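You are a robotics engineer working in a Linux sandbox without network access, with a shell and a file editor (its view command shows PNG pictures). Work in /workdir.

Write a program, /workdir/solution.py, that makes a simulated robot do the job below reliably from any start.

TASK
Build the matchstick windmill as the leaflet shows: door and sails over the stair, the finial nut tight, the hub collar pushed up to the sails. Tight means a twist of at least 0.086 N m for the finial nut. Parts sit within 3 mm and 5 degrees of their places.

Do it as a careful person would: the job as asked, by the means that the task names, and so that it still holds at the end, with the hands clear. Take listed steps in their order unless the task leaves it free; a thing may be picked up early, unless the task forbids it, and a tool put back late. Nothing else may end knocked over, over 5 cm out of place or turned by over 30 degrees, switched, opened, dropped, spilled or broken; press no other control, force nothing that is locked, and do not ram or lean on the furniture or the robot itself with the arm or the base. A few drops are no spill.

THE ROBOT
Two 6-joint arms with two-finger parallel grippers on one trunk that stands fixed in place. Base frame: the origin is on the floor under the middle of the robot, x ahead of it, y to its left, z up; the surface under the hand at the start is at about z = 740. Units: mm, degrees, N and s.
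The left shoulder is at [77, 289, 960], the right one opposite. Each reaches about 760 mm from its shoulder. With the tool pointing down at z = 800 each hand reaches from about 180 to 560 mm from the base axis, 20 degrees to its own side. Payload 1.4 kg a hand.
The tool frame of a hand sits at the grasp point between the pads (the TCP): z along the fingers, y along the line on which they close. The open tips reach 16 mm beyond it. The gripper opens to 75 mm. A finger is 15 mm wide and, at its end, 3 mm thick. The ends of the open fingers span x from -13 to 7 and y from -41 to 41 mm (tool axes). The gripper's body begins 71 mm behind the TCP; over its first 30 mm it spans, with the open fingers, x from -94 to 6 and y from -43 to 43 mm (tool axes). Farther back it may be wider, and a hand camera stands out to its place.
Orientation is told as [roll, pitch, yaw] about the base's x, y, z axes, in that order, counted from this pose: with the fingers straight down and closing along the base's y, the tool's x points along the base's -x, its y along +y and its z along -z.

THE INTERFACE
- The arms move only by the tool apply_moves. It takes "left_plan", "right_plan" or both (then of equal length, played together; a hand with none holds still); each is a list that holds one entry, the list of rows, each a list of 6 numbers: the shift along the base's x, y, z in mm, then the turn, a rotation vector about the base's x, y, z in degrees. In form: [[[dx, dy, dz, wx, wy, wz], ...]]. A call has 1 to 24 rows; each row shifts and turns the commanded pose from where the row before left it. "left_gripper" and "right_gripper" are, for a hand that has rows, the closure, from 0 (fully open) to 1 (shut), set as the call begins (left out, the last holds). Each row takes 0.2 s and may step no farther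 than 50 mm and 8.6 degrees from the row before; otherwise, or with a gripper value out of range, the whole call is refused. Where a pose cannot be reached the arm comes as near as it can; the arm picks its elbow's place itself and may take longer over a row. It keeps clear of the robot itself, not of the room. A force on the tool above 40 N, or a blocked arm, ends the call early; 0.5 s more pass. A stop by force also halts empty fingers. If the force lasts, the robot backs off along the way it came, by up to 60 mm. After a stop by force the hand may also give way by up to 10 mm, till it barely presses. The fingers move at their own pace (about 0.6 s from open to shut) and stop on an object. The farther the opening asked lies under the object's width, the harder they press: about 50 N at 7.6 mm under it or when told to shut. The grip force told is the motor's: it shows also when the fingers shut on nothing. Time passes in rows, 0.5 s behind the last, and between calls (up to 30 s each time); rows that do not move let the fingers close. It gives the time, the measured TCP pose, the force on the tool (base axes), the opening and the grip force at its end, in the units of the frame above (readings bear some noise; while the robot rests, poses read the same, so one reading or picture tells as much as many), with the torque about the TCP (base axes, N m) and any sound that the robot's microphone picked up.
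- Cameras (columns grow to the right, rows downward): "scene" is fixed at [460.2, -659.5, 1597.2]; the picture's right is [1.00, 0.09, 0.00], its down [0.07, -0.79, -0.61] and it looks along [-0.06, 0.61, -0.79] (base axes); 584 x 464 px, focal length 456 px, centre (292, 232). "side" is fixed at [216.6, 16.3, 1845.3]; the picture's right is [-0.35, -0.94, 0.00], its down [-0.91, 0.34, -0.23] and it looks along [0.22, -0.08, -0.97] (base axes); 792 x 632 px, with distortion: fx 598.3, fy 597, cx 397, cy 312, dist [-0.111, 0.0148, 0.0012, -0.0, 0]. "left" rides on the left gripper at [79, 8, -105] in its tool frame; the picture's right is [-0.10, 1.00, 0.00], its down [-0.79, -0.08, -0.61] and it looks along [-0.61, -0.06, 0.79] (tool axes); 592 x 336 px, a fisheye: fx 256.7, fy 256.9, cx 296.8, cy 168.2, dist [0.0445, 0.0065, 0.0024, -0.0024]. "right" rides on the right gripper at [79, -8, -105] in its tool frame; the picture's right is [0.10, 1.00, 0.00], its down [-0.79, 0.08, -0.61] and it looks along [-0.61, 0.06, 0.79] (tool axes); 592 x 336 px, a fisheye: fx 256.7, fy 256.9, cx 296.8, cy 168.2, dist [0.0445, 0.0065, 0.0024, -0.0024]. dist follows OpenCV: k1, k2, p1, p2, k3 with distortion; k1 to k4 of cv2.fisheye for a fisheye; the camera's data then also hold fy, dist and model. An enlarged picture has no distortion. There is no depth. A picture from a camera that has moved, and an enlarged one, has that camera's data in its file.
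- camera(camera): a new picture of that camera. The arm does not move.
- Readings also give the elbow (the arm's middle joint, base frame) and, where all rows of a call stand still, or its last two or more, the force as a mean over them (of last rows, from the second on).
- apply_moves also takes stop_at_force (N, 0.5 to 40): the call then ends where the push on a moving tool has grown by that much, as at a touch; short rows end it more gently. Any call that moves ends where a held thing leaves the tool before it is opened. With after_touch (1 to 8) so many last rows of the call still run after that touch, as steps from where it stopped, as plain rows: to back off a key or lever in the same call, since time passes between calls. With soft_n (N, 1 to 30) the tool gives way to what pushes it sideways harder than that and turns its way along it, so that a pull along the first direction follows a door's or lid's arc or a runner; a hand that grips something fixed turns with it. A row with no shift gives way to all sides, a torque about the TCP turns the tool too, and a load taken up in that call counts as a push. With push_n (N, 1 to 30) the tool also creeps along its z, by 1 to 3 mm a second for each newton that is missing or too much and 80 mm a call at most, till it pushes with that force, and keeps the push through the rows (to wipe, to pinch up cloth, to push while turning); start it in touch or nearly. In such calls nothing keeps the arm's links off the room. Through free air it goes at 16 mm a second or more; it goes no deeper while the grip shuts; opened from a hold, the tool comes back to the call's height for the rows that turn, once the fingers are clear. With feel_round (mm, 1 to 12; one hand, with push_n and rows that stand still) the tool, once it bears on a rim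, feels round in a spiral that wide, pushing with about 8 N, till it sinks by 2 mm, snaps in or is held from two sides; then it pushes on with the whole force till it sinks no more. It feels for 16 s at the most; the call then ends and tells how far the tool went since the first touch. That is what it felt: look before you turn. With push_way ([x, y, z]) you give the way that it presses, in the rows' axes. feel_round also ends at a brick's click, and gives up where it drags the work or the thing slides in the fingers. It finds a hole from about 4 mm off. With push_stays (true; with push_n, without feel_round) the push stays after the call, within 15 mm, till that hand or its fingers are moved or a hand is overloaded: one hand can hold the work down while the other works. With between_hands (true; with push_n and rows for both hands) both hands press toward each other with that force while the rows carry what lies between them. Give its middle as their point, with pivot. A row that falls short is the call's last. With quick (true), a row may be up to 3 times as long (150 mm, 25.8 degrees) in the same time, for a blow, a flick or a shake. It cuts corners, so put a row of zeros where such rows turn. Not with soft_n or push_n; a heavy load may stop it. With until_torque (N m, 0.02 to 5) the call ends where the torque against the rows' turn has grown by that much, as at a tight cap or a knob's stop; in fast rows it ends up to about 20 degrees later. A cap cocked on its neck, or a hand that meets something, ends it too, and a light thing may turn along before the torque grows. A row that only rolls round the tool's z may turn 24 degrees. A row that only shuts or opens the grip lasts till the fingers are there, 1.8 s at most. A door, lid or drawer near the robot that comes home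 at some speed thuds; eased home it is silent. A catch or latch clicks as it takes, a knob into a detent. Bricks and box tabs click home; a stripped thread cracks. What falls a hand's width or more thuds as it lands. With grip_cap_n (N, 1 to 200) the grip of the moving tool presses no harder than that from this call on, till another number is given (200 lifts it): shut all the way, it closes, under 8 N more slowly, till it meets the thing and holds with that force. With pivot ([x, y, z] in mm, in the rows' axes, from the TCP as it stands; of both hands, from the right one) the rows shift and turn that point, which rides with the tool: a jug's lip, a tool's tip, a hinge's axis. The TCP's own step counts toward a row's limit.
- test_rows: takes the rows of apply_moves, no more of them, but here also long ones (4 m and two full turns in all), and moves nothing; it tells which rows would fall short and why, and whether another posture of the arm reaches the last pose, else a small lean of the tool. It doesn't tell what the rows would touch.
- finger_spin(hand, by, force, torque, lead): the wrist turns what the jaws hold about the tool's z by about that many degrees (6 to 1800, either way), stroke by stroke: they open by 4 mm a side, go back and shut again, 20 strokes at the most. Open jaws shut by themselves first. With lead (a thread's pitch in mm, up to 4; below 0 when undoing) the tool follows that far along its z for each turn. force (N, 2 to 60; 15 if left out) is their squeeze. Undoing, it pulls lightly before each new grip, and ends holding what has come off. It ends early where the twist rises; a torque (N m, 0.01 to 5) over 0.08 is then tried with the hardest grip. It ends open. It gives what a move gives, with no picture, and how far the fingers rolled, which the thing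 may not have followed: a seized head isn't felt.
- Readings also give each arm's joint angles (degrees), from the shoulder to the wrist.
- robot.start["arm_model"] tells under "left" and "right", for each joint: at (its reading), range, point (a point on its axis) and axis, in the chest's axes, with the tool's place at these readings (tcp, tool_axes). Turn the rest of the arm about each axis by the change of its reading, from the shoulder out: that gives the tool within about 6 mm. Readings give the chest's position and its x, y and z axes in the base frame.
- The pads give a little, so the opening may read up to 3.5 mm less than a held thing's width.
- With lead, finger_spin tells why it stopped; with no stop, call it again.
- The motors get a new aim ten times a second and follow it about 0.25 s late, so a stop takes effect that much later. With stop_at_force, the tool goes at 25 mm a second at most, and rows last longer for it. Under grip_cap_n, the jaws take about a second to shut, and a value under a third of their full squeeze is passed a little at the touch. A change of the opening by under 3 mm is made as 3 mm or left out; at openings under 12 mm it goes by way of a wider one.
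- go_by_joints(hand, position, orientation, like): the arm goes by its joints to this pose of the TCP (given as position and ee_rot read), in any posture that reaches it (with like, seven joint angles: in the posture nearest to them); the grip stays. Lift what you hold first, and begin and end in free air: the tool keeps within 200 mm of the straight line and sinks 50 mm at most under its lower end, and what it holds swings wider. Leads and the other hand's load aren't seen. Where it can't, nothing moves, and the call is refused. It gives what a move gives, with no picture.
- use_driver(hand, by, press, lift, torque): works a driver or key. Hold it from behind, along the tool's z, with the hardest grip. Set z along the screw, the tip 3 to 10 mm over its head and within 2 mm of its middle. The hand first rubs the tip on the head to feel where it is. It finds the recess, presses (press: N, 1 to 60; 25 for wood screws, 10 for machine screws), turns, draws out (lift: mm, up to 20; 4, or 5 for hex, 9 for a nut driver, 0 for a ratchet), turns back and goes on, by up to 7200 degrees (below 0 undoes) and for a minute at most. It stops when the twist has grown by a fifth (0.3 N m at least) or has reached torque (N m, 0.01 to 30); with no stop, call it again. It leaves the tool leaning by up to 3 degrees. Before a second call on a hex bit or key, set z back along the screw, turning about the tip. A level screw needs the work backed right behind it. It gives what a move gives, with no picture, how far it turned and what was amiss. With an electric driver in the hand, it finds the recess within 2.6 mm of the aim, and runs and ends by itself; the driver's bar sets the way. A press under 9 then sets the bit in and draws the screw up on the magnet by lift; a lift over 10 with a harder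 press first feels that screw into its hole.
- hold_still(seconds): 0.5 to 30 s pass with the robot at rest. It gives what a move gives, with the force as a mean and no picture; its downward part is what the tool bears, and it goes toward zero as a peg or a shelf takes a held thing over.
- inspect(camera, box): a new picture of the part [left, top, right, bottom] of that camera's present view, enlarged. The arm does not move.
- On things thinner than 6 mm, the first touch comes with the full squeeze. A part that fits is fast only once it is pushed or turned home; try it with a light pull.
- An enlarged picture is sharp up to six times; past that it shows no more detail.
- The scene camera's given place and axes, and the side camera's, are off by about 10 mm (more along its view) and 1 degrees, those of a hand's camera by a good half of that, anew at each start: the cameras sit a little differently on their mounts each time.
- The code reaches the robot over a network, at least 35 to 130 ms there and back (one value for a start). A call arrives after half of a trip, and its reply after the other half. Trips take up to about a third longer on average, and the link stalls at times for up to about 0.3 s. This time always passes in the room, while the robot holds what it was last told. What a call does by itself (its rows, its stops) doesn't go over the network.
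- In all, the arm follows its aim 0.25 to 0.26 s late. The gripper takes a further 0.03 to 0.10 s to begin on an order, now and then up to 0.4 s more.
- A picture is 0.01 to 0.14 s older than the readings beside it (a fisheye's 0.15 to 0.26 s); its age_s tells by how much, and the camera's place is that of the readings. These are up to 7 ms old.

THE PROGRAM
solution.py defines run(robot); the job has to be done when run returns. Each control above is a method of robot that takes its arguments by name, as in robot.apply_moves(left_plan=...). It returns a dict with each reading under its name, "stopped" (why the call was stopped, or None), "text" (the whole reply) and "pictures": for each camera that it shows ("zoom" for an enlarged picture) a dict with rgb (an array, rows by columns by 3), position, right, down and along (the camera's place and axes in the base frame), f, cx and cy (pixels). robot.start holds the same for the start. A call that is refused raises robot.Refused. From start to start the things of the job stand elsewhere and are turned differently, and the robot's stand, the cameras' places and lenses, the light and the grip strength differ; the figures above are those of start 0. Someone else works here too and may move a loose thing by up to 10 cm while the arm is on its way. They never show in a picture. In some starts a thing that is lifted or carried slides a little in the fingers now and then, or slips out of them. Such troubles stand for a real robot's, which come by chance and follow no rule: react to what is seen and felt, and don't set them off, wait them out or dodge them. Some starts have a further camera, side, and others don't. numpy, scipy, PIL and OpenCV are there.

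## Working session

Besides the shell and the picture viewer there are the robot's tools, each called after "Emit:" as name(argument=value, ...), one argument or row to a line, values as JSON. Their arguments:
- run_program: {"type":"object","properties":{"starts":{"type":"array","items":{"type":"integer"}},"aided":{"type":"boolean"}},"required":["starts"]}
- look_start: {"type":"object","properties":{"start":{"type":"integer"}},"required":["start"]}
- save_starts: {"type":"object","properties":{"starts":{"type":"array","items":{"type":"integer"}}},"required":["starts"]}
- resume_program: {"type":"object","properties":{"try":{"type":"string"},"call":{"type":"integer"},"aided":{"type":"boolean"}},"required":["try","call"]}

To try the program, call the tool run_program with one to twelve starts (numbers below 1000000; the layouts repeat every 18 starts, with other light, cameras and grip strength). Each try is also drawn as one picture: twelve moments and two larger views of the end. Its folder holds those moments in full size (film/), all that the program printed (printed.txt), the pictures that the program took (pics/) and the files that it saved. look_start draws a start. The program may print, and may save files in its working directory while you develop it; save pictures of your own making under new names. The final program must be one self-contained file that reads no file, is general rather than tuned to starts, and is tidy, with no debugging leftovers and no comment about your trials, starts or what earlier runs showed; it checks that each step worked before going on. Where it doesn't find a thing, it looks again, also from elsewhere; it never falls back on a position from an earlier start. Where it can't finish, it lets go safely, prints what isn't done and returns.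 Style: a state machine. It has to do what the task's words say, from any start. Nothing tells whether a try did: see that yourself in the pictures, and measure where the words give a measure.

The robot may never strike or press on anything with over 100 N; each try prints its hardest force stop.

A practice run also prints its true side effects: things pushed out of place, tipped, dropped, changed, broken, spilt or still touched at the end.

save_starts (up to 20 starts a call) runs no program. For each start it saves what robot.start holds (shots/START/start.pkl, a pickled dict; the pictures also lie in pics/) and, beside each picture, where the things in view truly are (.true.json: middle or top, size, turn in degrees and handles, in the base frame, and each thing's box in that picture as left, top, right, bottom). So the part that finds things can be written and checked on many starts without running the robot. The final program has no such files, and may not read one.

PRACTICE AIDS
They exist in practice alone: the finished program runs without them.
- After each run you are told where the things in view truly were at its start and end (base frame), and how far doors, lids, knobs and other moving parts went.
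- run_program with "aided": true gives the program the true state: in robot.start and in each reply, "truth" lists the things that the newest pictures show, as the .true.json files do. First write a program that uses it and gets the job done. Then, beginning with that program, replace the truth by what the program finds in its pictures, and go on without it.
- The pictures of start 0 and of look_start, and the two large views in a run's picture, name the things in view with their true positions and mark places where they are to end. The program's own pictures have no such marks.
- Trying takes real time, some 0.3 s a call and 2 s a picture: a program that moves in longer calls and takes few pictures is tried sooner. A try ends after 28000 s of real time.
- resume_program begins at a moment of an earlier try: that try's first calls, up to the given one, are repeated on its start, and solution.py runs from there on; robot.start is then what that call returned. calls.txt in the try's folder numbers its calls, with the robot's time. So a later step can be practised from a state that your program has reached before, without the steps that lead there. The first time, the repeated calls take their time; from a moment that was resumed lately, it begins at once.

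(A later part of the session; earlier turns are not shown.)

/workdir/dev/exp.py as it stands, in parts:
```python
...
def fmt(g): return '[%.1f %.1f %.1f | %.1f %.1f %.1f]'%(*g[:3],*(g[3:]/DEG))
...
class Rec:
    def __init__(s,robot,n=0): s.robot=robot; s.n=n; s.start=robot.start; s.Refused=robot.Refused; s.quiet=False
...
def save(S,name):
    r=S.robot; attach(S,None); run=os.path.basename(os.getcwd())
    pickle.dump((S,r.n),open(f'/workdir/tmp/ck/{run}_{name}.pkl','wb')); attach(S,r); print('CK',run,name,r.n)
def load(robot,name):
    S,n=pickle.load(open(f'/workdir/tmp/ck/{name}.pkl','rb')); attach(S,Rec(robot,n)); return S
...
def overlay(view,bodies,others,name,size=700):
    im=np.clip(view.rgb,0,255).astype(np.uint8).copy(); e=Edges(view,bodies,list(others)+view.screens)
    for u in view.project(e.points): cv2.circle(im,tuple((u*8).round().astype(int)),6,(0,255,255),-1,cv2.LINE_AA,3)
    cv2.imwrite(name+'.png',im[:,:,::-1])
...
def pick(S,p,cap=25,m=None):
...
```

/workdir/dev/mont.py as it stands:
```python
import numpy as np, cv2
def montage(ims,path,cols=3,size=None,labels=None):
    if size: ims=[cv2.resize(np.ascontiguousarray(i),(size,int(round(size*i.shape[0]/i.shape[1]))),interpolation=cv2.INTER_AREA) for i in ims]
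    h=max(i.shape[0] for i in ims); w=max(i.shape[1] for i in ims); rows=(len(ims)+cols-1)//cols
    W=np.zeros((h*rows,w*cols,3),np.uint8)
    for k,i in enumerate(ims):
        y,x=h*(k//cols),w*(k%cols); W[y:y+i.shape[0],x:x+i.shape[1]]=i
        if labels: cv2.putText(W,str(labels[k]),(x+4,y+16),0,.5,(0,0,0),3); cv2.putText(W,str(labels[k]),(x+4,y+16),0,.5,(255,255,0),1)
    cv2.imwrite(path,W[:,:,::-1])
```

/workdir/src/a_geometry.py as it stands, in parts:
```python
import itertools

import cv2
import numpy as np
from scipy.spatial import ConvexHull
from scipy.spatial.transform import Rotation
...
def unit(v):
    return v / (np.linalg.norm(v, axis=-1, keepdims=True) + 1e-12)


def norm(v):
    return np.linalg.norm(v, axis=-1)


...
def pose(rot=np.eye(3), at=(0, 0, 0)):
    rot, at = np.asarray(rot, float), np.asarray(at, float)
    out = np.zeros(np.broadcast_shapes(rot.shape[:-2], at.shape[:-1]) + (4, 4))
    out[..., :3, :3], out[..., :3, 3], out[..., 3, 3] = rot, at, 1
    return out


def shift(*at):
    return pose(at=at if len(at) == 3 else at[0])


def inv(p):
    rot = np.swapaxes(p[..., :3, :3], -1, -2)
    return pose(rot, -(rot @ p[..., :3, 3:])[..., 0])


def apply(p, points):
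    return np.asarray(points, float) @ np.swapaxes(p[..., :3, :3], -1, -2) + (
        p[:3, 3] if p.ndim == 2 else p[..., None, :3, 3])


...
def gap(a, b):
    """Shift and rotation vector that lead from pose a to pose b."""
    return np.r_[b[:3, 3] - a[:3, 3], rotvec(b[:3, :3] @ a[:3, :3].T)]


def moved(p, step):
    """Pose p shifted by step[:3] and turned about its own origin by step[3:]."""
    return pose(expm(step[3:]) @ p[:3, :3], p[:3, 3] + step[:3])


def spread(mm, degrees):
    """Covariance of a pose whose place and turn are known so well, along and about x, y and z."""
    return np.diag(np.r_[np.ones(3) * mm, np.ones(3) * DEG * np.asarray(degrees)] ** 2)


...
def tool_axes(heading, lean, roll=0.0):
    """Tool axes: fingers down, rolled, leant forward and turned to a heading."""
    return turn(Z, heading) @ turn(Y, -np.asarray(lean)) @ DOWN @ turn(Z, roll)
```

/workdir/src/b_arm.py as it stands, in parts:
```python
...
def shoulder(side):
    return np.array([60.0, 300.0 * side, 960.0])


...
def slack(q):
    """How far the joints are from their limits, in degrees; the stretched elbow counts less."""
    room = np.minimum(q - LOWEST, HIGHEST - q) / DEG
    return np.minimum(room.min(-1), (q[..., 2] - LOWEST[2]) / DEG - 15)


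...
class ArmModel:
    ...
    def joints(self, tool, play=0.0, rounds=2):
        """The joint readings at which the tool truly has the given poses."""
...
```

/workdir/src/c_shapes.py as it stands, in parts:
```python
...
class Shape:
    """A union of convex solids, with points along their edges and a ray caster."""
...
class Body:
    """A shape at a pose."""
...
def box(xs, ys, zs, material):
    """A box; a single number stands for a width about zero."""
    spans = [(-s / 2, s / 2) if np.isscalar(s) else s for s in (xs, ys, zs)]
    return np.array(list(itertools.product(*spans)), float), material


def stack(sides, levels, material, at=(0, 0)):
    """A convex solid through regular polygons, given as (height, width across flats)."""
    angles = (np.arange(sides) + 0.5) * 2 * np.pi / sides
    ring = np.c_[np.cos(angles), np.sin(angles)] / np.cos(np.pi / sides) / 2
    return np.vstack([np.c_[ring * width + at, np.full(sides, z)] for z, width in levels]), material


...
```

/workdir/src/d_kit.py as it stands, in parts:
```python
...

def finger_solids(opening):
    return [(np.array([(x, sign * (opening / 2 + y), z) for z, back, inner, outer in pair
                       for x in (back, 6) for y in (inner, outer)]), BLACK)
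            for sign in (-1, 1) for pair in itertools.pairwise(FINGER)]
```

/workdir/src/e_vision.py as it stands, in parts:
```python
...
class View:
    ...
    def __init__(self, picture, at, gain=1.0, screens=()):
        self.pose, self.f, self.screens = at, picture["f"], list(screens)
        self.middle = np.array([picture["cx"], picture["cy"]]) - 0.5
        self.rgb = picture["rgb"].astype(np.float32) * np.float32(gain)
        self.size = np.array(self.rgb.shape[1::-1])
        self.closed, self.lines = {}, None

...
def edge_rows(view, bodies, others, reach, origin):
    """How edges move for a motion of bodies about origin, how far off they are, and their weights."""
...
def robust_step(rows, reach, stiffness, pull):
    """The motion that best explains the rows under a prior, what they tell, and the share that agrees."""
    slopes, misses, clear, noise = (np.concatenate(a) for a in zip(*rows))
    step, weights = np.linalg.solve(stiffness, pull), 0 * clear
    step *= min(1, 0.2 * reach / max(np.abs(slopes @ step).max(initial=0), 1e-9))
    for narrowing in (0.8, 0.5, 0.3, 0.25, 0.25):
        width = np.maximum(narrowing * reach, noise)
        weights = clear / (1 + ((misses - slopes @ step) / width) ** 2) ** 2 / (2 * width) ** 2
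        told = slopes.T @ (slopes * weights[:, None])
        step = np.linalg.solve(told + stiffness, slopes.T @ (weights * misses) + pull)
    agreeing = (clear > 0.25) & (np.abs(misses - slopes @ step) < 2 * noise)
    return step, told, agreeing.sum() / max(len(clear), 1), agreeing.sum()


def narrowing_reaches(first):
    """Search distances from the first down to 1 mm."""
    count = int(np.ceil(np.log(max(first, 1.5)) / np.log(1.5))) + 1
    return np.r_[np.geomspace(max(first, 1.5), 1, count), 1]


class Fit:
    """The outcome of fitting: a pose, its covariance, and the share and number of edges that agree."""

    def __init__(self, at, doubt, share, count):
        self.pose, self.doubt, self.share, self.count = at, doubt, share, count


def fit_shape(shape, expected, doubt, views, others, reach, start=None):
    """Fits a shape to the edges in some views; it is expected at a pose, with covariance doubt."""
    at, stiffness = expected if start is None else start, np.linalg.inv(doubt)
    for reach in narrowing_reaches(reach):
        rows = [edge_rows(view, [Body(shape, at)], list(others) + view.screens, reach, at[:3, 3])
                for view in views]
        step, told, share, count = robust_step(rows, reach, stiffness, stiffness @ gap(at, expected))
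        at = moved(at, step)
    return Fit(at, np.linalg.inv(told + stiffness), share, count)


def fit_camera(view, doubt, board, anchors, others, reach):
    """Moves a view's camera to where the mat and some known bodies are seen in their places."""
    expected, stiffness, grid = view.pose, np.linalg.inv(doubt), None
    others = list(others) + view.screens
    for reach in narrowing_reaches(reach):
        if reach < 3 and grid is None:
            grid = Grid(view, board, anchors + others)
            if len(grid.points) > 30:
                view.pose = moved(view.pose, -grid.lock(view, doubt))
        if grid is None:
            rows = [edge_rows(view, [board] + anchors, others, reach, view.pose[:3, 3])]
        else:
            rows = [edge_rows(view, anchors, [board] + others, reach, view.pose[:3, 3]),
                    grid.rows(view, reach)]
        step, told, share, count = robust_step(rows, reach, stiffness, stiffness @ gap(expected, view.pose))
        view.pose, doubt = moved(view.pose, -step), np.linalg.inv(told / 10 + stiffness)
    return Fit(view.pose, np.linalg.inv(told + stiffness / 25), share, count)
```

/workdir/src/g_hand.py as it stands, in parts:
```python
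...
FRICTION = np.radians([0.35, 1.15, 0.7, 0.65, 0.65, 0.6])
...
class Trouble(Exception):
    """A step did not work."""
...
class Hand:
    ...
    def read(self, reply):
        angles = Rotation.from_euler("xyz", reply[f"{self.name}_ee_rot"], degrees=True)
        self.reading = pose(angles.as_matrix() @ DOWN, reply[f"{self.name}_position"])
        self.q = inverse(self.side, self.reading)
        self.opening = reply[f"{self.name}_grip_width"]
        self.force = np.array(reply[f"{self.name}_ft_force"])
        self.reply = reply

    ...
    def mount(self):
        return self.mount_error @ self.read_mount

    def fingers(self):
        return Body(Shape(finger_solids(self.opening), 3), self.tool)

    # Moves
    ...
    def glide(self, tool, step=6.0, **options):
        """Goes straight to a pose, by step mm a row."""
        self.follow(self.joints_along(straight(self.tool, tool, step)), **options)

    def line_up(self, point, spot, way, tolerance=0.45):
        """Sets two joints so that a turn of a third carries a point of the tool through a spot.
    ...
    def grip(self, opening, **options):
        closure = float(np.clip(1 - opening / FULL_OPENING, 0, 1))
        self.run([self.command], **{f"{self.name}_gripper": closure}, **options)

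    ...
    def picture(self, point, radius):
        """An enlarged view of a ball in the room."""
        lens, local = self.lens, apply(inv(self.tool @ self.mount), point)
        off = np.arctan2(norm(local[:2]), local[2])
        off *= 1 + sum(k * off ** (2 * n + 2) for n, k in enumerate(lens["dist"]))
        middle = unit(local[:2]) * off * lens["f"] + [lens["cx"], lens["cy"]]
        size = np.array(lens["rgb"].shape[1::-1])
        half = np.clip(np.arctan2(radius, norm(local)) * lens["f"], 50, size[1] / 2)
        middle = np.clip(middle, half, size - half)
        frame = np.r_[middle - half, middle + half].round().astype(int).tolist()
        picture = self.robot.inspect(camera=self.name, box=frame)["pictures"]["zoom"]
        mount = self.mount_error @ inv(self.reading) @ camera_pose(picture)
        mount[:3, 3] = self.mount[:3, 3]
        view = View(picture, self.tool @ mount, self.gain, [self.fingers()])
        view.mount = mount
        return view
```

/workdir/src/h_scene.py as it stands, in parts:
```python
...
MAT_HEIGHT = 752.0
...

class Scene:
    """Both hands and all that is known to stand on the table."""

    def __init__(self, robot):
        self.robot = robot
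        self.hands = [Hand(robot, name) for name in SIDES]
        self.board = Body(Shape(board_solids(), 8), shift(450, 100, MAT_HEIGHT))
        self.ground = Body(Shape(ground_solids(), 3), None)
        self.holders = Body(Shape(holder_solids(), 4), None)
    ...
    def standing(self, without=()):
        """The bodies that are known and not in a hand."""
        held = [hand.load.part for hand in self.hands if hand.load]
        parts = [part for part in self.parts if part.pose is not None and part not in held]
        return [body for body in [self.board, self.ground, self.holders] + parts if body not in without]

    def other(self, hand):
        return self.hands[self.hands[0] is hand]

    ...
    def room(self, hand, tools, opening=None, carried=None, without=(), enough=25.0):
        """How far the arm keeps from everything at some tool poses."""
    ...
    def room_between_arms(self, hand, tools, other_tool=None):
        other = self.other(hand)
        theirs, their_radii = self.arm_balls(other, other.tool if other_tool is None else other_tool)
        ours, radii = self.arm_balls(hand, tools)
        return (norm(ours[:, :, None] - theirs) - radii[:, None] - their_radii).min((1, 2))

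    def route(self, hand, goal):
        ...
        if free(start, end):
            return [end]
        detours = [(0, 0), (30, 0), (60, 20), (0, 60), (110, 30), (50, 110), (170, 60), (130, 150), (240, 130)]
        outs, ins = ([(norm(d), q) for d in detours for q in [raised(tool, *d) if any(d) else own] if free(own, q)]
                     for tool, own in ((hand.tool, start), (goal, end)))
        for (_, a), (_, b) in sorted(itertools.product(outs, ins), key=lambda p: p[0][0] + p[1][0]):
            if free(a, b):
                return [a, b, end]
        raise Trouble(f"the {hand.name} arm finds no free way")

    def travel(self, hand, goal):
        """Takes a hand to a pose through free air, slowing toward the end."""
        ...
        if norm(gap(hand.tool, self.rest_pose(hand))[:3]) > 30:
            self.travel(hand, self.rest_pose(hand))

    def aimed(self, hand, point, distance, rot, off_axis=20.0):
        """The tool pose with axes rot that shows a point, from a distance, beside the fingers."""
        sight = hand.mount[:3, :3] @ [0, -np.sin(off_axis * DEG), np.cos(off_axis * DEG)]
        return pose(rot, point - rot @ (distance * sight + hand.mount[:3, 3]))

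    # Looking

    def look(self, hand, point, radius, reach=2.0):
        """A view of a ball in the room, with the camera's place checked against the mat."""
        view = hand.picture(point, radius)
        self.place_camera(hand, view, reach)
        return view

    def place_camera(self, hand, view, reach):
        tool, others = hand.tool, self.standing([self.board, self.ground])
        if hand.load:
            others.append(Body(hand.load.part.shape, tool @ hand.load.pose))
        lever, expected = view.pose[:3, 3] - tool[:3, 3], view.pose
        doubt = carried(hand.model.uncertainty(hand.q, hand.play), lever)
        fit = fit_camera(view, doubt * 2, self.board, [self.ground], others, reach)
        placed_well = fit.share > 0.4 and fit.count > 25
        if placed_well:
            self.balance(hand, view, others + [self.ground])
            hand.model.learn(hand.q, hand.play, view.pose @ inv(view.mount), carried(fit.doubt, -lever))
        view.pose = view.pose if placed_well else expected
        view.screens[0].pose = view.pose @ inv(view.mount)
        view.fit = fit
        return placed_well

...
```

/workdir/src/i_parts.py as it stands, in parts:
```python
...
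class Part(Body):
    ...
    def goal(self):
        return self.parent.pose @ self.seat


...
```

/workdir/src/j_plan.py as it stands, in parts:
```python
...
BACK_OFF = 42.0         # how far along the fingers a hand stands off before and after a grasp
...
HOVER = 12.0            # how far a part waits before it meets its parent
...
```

Emit:
resume_program(
  try="017_start0",
  call=161,
)

```text
start 0: the program ran to its end; ended at 380 s after 83 calls; force stops 0; side effects: mill gallery is still touched; picture: runs/019_start0/film.png
truly, at the start (base frame, mm): door tier middle [522.0, 294.0, 772.0], turned -36.0 degrees; wide tier middle [306.0, 31.0, 768.0], turned -115.0 degrees; mill gallery middle [343.0, 188.0, 766.0], turned 92.0 degrees; medium tier middle [562.0, 138.0, 772.0], turned -32.0 degrees; narrow tier middle [513.0, 434.0, 772.0], turned -128.0 degrees; door stair middle [599.0, 263.0, 758.0], turned -99.0 degrees; mill head middle [529.0, -172.0, 781.0], turned -40.0 degrees; mill roof middle [594.0, -401.0, 759.0], turned 0.0 degrees; tail vane middle [543.0, -335.0, 778.0], turned -90.0 degrees; wind shaft middle [401.0, -110.0, 760.0], turned -90.0 degrees; sail arm middle [493.0, -302.0, 764.0], turned -94.0 degrees; sail arm middle [374.0, -245.0, 818.0], turned 178.0 degrees; hub collar middle [374.0, -340.0, 763.0], turned -90.0 degrees; finial nut middle [557.0, -95.0, 761.0], turned -7.0 degrees; rubbing cork middle [319.0, -532.0, 771.0], turned -90.0 degrees; burnisher middle [389.0, -532.0, 779.0], turned -90.0 degrees
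truly, at the end (base frame, mm): door tier middle [500.0, 29.0, 784.0], turned -90.0 degrees; wide tier middle [500.0, 29.0, 814.0], turned 0.0 degrees; mill gallery middle [498.0, 30.0, 851.0], turned 0.0 degrees; medium tier middle [562.0, 138.0, 772.0], turned -32.0 degrees; narrow tier middle [513.0, 434.0, 772.0], turned -128.0 degrees; door stair middle [451.0, 30.0, 770.0], turned -91.0 degrees; mill head middle [529.0, -172.0, 781.0], turned -40.0 degrees; mill roof middle [594.0, -401.0, 759.0], turned 0.0 degrees; tail vane middle [544.0, -335.0, 778.0], turned -90.0 degrees; wind shaft middle [401.0, -110.0, 760.0], turned -90.0 degrees; sail arm middle [493.0, -302.0, 764.0], turned -94.0 degrees; sail arm middle [374.0, -245.0, 818.0], turned 174.0 degrees; hub collar middle [374.0, -340.0, 763.0], turned -90.0 degrees; finial nut middle [557.0, -98.0, 760.0], turned -90.0 degrees; mill ground middle [489.0, 30.0, 763.0], turned -90.0 degrees; windmill kit board middle [474.0, 30.0, 759.0], turned -90.0 degrees
== gallery left 49 65 True lean 31 [ 31.5   19.22 134.18  17.31 117.8   78.28] [ 30.64  37.93  86.35  22.66  81.88 -10.64]
gall_pre [0.4 0.5 0.1 | -0.1 -0.0 -0.0] 0.78 235 cam 0.88 265
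miss [-0.4 0.6 -0.8 | 0.1 0.4 0.1]
gall_lifted slip [0.8 -0.2 -0.4 | -0.0 -0.1 0.1] 0.58 168 cam 0.8 209 open 48.6
hover slip [0.0 -0.4 0.2 | 0.0 0.3 -0.0] 0.48 138 cam 0.71 246 open 48.6
CK 019_start0 gall 172
 direct [-0.9 -0.9 6.9 | 0.2 0.3 0.0]
hover slip [-0.1 -0.1 -0.2 | -0.0 -0.2 -0.0] 0.47 136 cam 0.77 238 open 48.6
  <179 apply_moves> the left tool went since the first touch: [0.0, -0.5, -0.8]
 feel [1.9 1.6 10.2 | -0.1 -0.3 -0.0] [1.7 -0.9 -4.1 | -4.7 -5.2 -0.4] [-0.6 -0.5  7.2] 18.2
hover slip [0.2 -0.0 0.0 | 0.4 0.5 0.1] 0.19 55 cam 0.84 211 open 48.6
  <185 apply_moves> the left tool went since the first touch: [0.8, 0.0, -0.2]
 feel [3.0 -0.8 10.0 | -0.3 -0.5 -0.0] [8.6 -7.8 7.2 | -6.1 -6.6 -0.1] [ 2.3 -1.3  8.8] 18.3
gall_hover slip [0.2 0.1 -0.1 | 0.2 0.2 -0.0] 0.19 56 cam 0.76 238 open 48.6
 peck [1.2 -0.6 17.2 | -0.2 -0.3 -0.3] [0.1 0.1 12.6 | 0.1 0.2 -0.3] [-2.4  0.4  2.5]
gall_hover slip [0.2 -0.0 0.2 | -0.1 0.1 0.0] 0.18 51 cam 0.81 247 open 48.6
 peck [1.0 -0.5 13.3 | -0.2 0.0 -0.1] [0.6 -0.2 12.2 | -0.0 0.2 -0.0] [-4.7  2.4  2. ]
gall_hover slip [-0.1 -0.1 -0.1 | 0.1 -0.2 0.0] 0.17 49 cam 0.81 244 open 48.6
 peck [0.2 0.3 12.3 | 0.2 -0.0 0.3] [0.4 -0.0 12.4 | 0.1 -0.1 0.2] [-2.6  2.   1.8]
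gall_hover slip [0.0 -0.0 -0.0 | -0.1 -0.1 -0.0] 0.18 52 cam 0.79 238 open 48.6
 peck [0.9 -0.2 13.4 | 0.0 -0.1 0.1] [0.7 -0.2 11.9 | 0.0 -0.0 0.0] [-1.3  1.3  3.1]
gall_hover slip [0.1 0.0 0.1 | 0.0 0.1 -0.0] 0.16 46 cam 0.79 242 open 48.6
 peck [0.2 -0.1 13.5 | 0.2 0.2 -0.3] [-0.4 0.3 11.9 | 0.2 0.4 -0.3] [-4.4  2.2  3.3]
gall_hover slip [-0.0 -0.0 -0.0 | -0.0 0.0 0.0] 0.19 55 cam 0.8 240 open 48.6
 peck [0.0 -0.1 12.3 | 0.1 0.3 0.1] [-0.1 0.0 12.1 | 0.1 0.3 0.1] [-2.6  1.4  2.5]
gall_hover slip [-0.0 -0.0 0.1 | -0.0 0.0 0.0] 0.18 52 cam 0.81 244 open 48.6
 peck [-0.0 0.1 12.9 | -0.0 0.1 -0.1] [-0.4 0.2 12.3 | -0.0 0.1 -0.1] [-2.9  1.5  2.4]
gall_hover slip [-0.1 -0.0 0.0 | -0.0 -0.2 -0.1] 0.17 50 cam 0.78 240 open 48.6
 peck [0.5 -0.7 13.8 | -0.1 -0.3 -0.4] [0.4 -0.6 12.2 | 0.0 -0.1 -0.4] [-2.2  1.4  3.3]
```

```bash
cd /workdir && python3 -c "
import sys; sys.path.insert(0,'dev')
from mont import *
fs=['runs/018_start0/hover.png','runs/018_start0/gall_pre.png','runs/017_start0/wide_hover.png','runs/017_start0/stai_hover.png']
ims=[cv2.imread(f)[:,:,::-1] for f in fs]; print([i.shape for i in ims])
montage(ims,'tmp/a.png',cols=2,size=640)
"
```

```text
[(592, 592, 3), (592, 592, 3), (592, 592, 3), (592, 592, 3)]
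```

View /workdir/tmp/a.png

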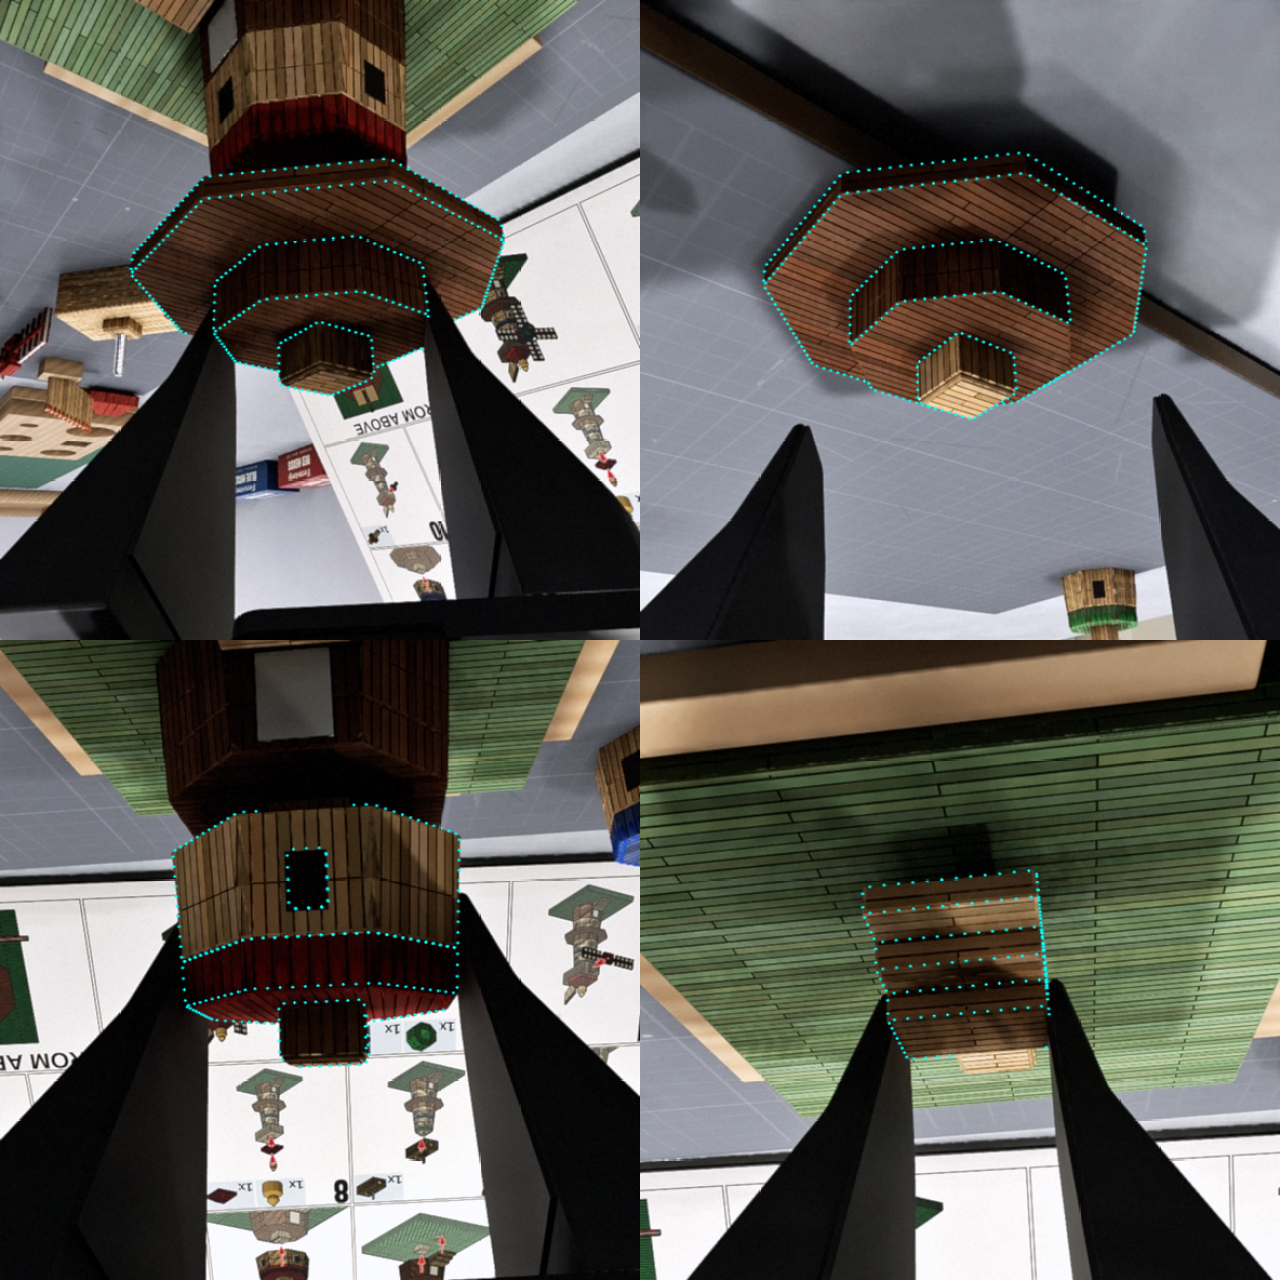

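```bash
cd /workdir
python3 - <<'E'
s=open('src/e_vision.py').read()
a=s.index('def fit_shape('); b=s.index('def fit_camera(')
s=s[:a]+'''def fit_together(bodies, doubts, views, others, reach, starts=None):
    """Fits bodies and cameras to the edges in the views; each is expected at its pose, within its doubt."""
    bodies = [Body(body.shape, body.pose) for body in bodies]
    things = bodies + views
    expected = [thing.pose for thing in things]
    stiffness = np.linalg.inv(block_diag(*doubts, *(view.doubt for view in views)))
    for body, start in zip(bodies, starts or ()):
        body.pose = start
    for reach in narrowing_reaches(reach):
        rows = []
        for (b, body), (v, view) in itertools.product(enumerate(bodies), enumerate(views, len(bodies))):
            rest = [other for other in bodies if other is not body] + list(others) + view.screens
            own, *measured = edge_rows(view, [body], rest, reach, body.pose[:3, 3])
            slopes = np.zeros((len(own), len(things), 6))
            slopes[:, b], slopes[:, v] = own, -own
            slopes[:, v, 3:] -= np.cross(body.pose[:3, 3] - view.pose[:3, 3], own[:, :3])
            rows.append((slopes.reshape(len(own), 6 * len(things)), *measured))
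        pull = stiffness @ np.concatenate([gap(thing.pose, at) for thing, at in zip(things, expected)])
        step, told, agreeing = robust_step(rows, reach, stiffness, pull)
        for thing, own in zip(things, step.reshape(-1, 6)):
            thing.pose = moved(thing.pose, own)
    doubt = np.linalg.inv(told + stiffness)
    counts = np.cumsum([len(row[0]) for row in rows])[len(views) - 1::len(views)]
    return [Fit(body.pose, doubt[6 * b:6 * b + 6, 6 * b:6 * b + 6], own)
            for b, (body, own) in enumerate(zip(bodies, np.split(agreeing, counts)))]


def fit_shape(shape, expected, doubt, views, others, reach, start=None):
    """Fits one shape and leaves the cameras as they are."""
    views = [copy.copy(view) for view in views]
    return fit_together([Body(shape, expected)], [doubt], views, others, reach, [expected if start is None else start])[0]


'''+s[b:]
s=s.replace('''    return step, told, agreeing.sum() / max(len(clear), 1), agreeing.sum()''','''    return step, told, agreeing''')
s=s.replace('''    def __init__(self, at, doubt, share, count):
        self.pose, self.doubt, self.share, self.count = at, doubt, share, count''','''    def __init__(self, at, doubt, agreeing):
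        self.pose, self.doubt = at, doubt
        self.share, self.count = agreeing.sum() / max(len(agreeing), 1), agreeing.sum()''')
s=s.replace("step, told, share, count = robust_step(rows, reach, stiffness, stiffness @ gap(expected, view.pose))","step, told, agreeing = robust_step(rows, reach, stiffness, stiffness @ gap(expected, view.pose))")
s=s.replace("return Fit(view.pose, np.linalg.inv(told + stiffness / 25), share, count)","return Fit(view.pose, np.linalg.inv(told + stiffness / 25), agreeing)")
s=s.replace("        self.closed, self.lines = {}, None","        self.closed, self.lines, self.doubt = {}, None, spread(0.01, 0.003)")
s=s.replace("the picture, and the best","the picture, and the best")
open('src/e_vision.py','w').write(s)
s=open('src/a_geometry.py').read()
s=s.replace("import itertools\n","import copy\nimport itertools\n").replace("from scipy.spatial import ConvexHull","from scipy.linalg import block_diag\nfrom scipy.spatial import ConvexHull")
open('src/a_geometry.py','w').write(s)
s=open('src/g_hand.py').read()
s=s.replace('''    def fingers(self):
        return Body(Shape(finger_solids(self.opening), 3), self.tool)
''','''    def gripper(self):
        return Body(Shape(finger_solids(self.opening) + [PALM], 200), self.tool)
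''').replace("[self.fingers()]","[self.gripper()]")
open('src/g_hand.py','w').write(s)
s=open('src/d_kit.py').read()
s=s.replace('''

def finger_solids''','''PALM = box((-96, 8), 92, (-200, -58), BLACK)


def finger_solids''')
open('src/d_kit.py','w').write(s)
s=open('src/h_scene.py').read()
s=s.replace('''        view = hand.picture(point, radius)
        self.place_camera''','''        view = hand.picture(point, radius)
        view.screens.append(self.other(hand).gripper())
        self.place_camera''')
s=s.replace('''        if hand.load:
            others.append(Body(hand.load.part.shape, tool @ hand.load.pose))
''','''        others += [Body(h.load.part.shape, h.tool @ h.load.pose) for h in self.hands if h.load]
''')
s=s.replace("placed_well = fit.share > 0.4 and fit.count > 25","placed_well = fit.share > 0.6 and fit.count > 25")
s=s.replace('''        view.pose = view.pose if placed_well else expected
''','''        view.pose = view.pose if placed_well else expected
        view.doubt = np.linalg.inv(np.linalg.inv(fit.doubt) / 4 + np.linalg.inv(doubt)) if placed_well else doubt * 2
''')
s=s.replace('''    # Looking
''','''    def viewpoints(self, hand, point, distances):
        """Tool poses within reach that show a point, and the camera's lines of sight."""
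        ahead = np.arctan2(*(point - shoulder(hand.side))[1::-1])
        heading, lean, roll, distance = np.stack(np.meshgrid(
            np.radians(np.arange(-75, 76, 15)), np.radians(np.arange(0, 61, 15)), np.radians([-60, -30, 0, 30, 60]),
            distances)).reshape(4, -1)
        tools = self.aimed(hand, point, distance[:, None], tool_axes(ahead + heading, lean, roll))
        tools = tools[(slack(hand.model.joints(tools, rounds=0)) > 8) & (tools[:, 2, 3] > MAT_HEIGHT + 60)]
        return tools, point - (tools @ hand.mount)[:, :3, 3]

    def go_to_best(self, hand, tools, costs, point, apart=35.0):
        """Takes a hand to the cheapest of some viewpoints that is free and has a clear view of a point."""
        order = np.argsort(costs + norm(hand.model.joints(tools, rounds=0) - hand.q) / 8)
        order = order[self.room_between_arms(hand, tools[order]) > apart]
        for batch in np.array_split(order[:200], 10) if len(order) > 9 else [order]:
            for tool in tools[batch[self.room(hand, tools[batch]) > 22]] if len(batch) else ():
                try:
                    return self.travel(hand, tool)
                except NoWay:
                    pass
        raise Trouble(f"the {hand.name} hand finds no place to look from")

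    def watch(self, hand, point):
        """Puts a hand where its camera sees a point across the line of sight of the other hand's."""
        theirs = unit(point - (self.other(hand).tool @ self.other(hand).mount)[:3, 3])
        tools, sights = self.viewpoints(hand, point, (230, 290, 360))
        costs = (unit(sights) @ theirs) ** 2 * 3 + norm(sights) / 300 + (unit(sights)[:, 2] + 0.42) ** 2 * 8
        self.go_to_best(hand, tools, costs, point)

    # Looking
''')
s=s.replace('raise Trouble(f"the {hand.name} arm finds no free way")','raise NoWay(f"the {hand.name} arm finds no free way")')
s=s.replace('''        return pose(rot, point - rot @ (distance * sight + hand.mount[:3, 3]))''','''        return pose(rot, point - (rot @ (distance * sight + hand.mount[:3, 3])[..., None])[..., 0])''')
s=s.replace('''class Scene:''','''class NoWay(Trouble):
    """An arm cannot get to a pose."""


class Scene:''')
open('src/h_scene.py','w').write(s)
E
cat >> dev/exp.py <<'E'
def both(S,h,name,reach=2.5,doubt=spread(1,2),quiet=False):
    p=h.load.part; par=p.parent; at=h.tool@h.load.pose; P=(apply(at,p.shape.centre)+p.goal()[:3,3])/2; R=max(p.shape.radius+25,55)
    V=[S.look(k,P,R) for k in (h,S.other(h))]; at=V[0].pose@inv(V[0].mount)@h.load.pose; oth=S.standing([par])
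    for v in V[1:]: v.screens[1]=h.gripper()
    f,g=fit_together([Body(p.shape,at),par],[doubt,spread([1,1,.4],[1,1,2]) if par is not S.ground else spread([.5,.5,.1],[.1,.1,.5])],V,oth,reach)
    if not quiet: print(name,'slip',fmt(gap(at,f.pose)),round(f.share,2),'parent',fmt(gap(par.pose,g.pose)),round(g.share,2),'cam',[(round(v.fit.share,2),int(v.fit.count)) for v in V])
    h.load.pose=inv(h.tool)@f.pose; par.pose=g.pose
    for k,v in enumerate(V): overlay(v,[Body(p.shape,f.pose),par],oth,name+str(k))
def peck(S,h,sym,tries=6,mouth=(0,0,0),hover=4):
    p=h.load.part
    def off(): return gap(p.goal()@sym,h.tool@h.load.pose)
    for k in range(tries):
        h.glide(shift(-p.way*(p.depth+hover))@p.goal()@sym@inv(h.load.pose),3); both(S,h,p.name[:4]+'_hover'); goal=p.goal()@sym; n=S.robot.n
        j,rate,rest=h.line_up(apply(h.load.pose,mouth),apply(goal,mouth)-p.way*(p.depth-.3),p.way)
        c=rest.copy(); c[j]=h.q[j]+rate*(-off()[:3]@p.way-p.depth+4)+np.sign(rate)*FRICTION[j]*1.3; a=off()
        h.run(list(np.linspace(rest,c,5))+[c]); print(' peck J%d n%d'%(j+1,S.robot.n-n-1),fmt(a),fmt(off()),h.force)
        if -off()[:3]@p.way<p.depth-2: return True
    return False
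def release(S,h,m,goal):
    p=h.load.part; h.grip(m.leave_opening); p.pose=goal; h.load=None; h.glide(h.tool@shift(0,0,-BACK_OFF))
    V=[S.look(k,p.centre,p.shape.radius+30) for k in S.hands]; par=p.parent
    f,g=fit_together([p,par],[spread(2,3),spread(.7,1)],V,S.standing([p,par]),3); p.pose,par.pose=f.pose,g.pose
    print('final',fmt(gap(goal,p.pose)),'rel',fmt(gap(p.goal()@inv(m.target)@m.target,p.pose))[:22],round(f.share,2),round(g.share,2))
    for k,v in enumerate(V): overlay(v,[p,par],S.standing([p,par]),p.name[:4]+'_left%d'%k)
E
cat > solution.py <<'E'
import sys; sys.path.insert(0,'/workdir/dev')
from exp import *
def run(robot):
    S=load(robot,'017_start0_three'); rng=np.random.default_rng(0)
    for p in S.parts[3:7]:
        m=pick(S,p); h=m.hand; sym=inv(p.goal())@m.target
        S.travel(h,shift(-p.way*(p.depth+HOVER))@m.target@inv(h.load.pose)); S.watch(S.other(h),p.goal()[:3,3]+15*Z); save(S,p.name[:4])
        for k in range(3):
            if not peck(S,h,sym): return
            if k<2: h.glide(shift(0,0,14)@h.tool,3)
        h.glide(shift(2*p.way)@p.goal()@sym@inv(h.load.pose),3); print('down',fmt(gap(p.goal()@sym,h.tool@h.load.pose)),h.force)
        release(S,h,m,p.goal()@sym)
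    save(S,'head_on')
E
```

```text
(no output)
```

Emit:
resume_program(
  try="017_start0",
  call=161,
)

```text
start 0: the program crashed; ended at 438 s after 143 calls; force stops 0; side effects: mill head is still touched; picture: runs/020_start0/film.png
truly, at the start (base frame, mm): door tier middle [522.0, 294.0, 772.0], turned -36.0 degrees; wide tier middle [306.0, 31.0, 768.0], turned -115.0 degrees; mill gallery middle [343.0, 188.0, 766.0], turned 92.0 degrees; medium tier middle [562.0, 138.0, 772.0], turned -32.0 degrees; narrow tier middle [513.0, 434.0, 772.0], turned -128.0 degrees; door stair middle [599.0, 263.0, 758.0], turned -99.0 degrees; mill head middle [529.0, -172.0, 781.0], turned -40.0 degrees; mill roof middle [594.0, -401.0, 759.0], turned 0.0 degrees; tail vane middle [543.0, -335.0, 778.0], turned -90.0 degrees; wind shaft middle [401.0, -110.0, 760.0], turned -90.0 degrees; sail arm middle [493.0, -302.0, 764.0], turned -94.0 degrees; sail arm middle [374.0, -245.0, 818.0], turned 178.0 degrees; hub collar middle [374.0, -340.0, 763.0], turned -90.0 degrees; finial nut middle [557.0, -95.0, 761.0], turned -7.0 degrees; rubbing cork middle [319.0, -532.0, 771.0], turned -90.0 degrees; burnisher middle [389.0, -532.0, 779.0], turned -90.0 degrees
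truly, at the end (base frame, mm): door tier middle [499.0, 30.0, 784.0], turned -89.0 degrees; wide tier middle [498.0, 31.0, 814.0], turned 1.0 degrees; mill gallery middle [499.0, 30.0, 838.0], turned 1.0 degrees; medium tier middle [499.0, 30.0, 862.0], turned 1.0 degrees; narrow tier middle [499.0, 30.0, 892.0], turned -179.0 degrees; door stair middle [450.0, 31.0, 770.0], turned -91.0 degrees; mill head middle [527.0, -172.0, 810.0], turned -40.0 degrees; mill roof middle [594.0, -401.0, 759.0], turned 0.0 degrees; tail vane middle [544.0, -335.0, 778.0], turned -90.0 degrees; wind shaft middle [401.0, -110.0, 760.0], turned -90.0 degrees; sail arm middle [493.0, -302.0, 764.0], turned -94.0 degrees; sail arm middle [374.0, -245.0, 818.0], turned 169.0 degrees; hub collar middle [374.0, -340.0, 763.0], turned -90.0 degrees; finial nut middle [557.0, -98.0, 760.0], turned -90.0 degrees; mill ground middle [489.0, 30.0, 763.0], turned -90.0 degrees; windmill kit board middle [474.0, 30.0, 759.0], turned -90.0 degrees
-0.0 | 0.7 - 0.88 0.64
== narrow tier left 42 58 True lean 40 [-19.78  33.69 118.54 -14.61  80.95  -8.74] [30.01 26.96 95.98 14.62 80.82 -9.04]
narr_pre [0.4 0.3 0.1 | -0.0 -0.2 -0.3] 0.93 190 cam 0.88 50
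miss [1.1 -0.1 -0.4 | 0.5 -0.2 0.3]
narr_lifted slip [1.7 1.2 0.1 | 0.4 -1.0 -0.1] 0.73 162 cam 0.85 69 open 41.6
CK 020_start0 narr 262
narr_hover slip [-0.9 0.9 0.8 | -0.0 0.3 0.2] 0.76 parent [0.1 0.1 -0.3 | -0.7 0.0 0.1] 0.8 cam [(np.float64(0.72), 94), (np.float64(0.6), 34)]
 peck J2 n2 [0.6 -0.2 15.7 | 0.2 -0.0 0.0] [-1.4 1.2 1.3 | 1.0 1.4 0.0] [-2.6  1.1  0.6]
narr_hover slip [0.8 -0.9 0.3 | -0.8 -0.3 0.1] 0.67 parent [-1.7 1.1 0.0 | 0.1 -0.0 -0.3] 0.78 cam [(np.float64(0.72), 97), (np.float64(0.85), 63)]
 peck J2 n1 [0.0 0.5 9.9 | -0.2 0.5 0.6] [-0.9 0.8 2.0 | 0.2 1.2 0.6] [-3.2  1.6 -1.8]
narr_hover slip [-0.5 0.6 -0.1 | 0.6 0.1 -0.1] 0.72 parent [0.4 0.0 0.1 | -0.1 0.1 -0.4] 0.79 cam [(np.float64(0.69), 100), (np.float64(0.89), 71)]
 peck J2 n2 [0.4 -0.1 12.6 | 0.5 0.0 0.0] [-0.3 -0.2 11.2 | 0.6 0.1 -0.1] [-3.6  2.9  2.2]
narr_hover slip [-0.3 0.4 -0.2 | 0.0 0.3 0.1] 0.72 parent [0.9 -0.4 0.1 | 0.1 0.0 0.1] 0.79 cam [(np.float64(0.67), 93), (np.float64(0.88), 67)]
 peck J2 n5 [0.1 -0.2 12.8 | 0.2 0.1 -0.2] [-1.6 0.8 1.4 | 0.8 1.2 -0.2] [-2.6  2.  -0.1]
down [0.8 -0.1 -0.5 | 0.0 -0.1 0.1] [ 3.5 -1.8  0.2]
final [0.9 -0.3 0.4 | 0.1 -0.4 0.3] rel [0.4 -0.1 0.3 | 1.3 0. 0.88 0.94
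== head right 40 56 False lean 40 [  8.31  40.99 104.11   2.53  63.48 -31.72] [ 58.94  49.49  87.24   6.21 106.46  26.11]
head_pre [-0.3 -0.5 -0.1 | 0.0 0.0 0.3] 0.84 195 cam 0.8 167
miss [-2.8 0.1 -0.8 | -0.4 0.3 -0.1]
head_lifted slip [-0.1 0.1 -0.9 | -0.1 0.1 -0.1] 0.74 139 cam 0.81 271 open 39.8
Traceback (most recent call last):
  File "solution.py", line 7, in run
    S.travel(h,shift(-p.way*(p.depth+HOVER))@m.target@inv(h.load.pose)); S.watch(S.other(h),p.goal()[:3,3]+15*Z); save(S,p.name[:4])
    ~~~~~~~~^^^^^^^^^^^^^^^^^^^^^^^^^^^^^^^^^^^^^^^^^^^^^^^^^^^^^^^^^^^
  File "/workdir/src/h_scene.py", line 107, in travel
    for corner in self.route(hand, goal):
                  ~~~~~~~~~~^^^^^^^^^^^^
  File "/workdir/src/h_scene.py", line 102, in route
    raise NoWay(f"the {hand.name} arm finds no free way")
h_scene.NoWay: the right arm finds no free way
```

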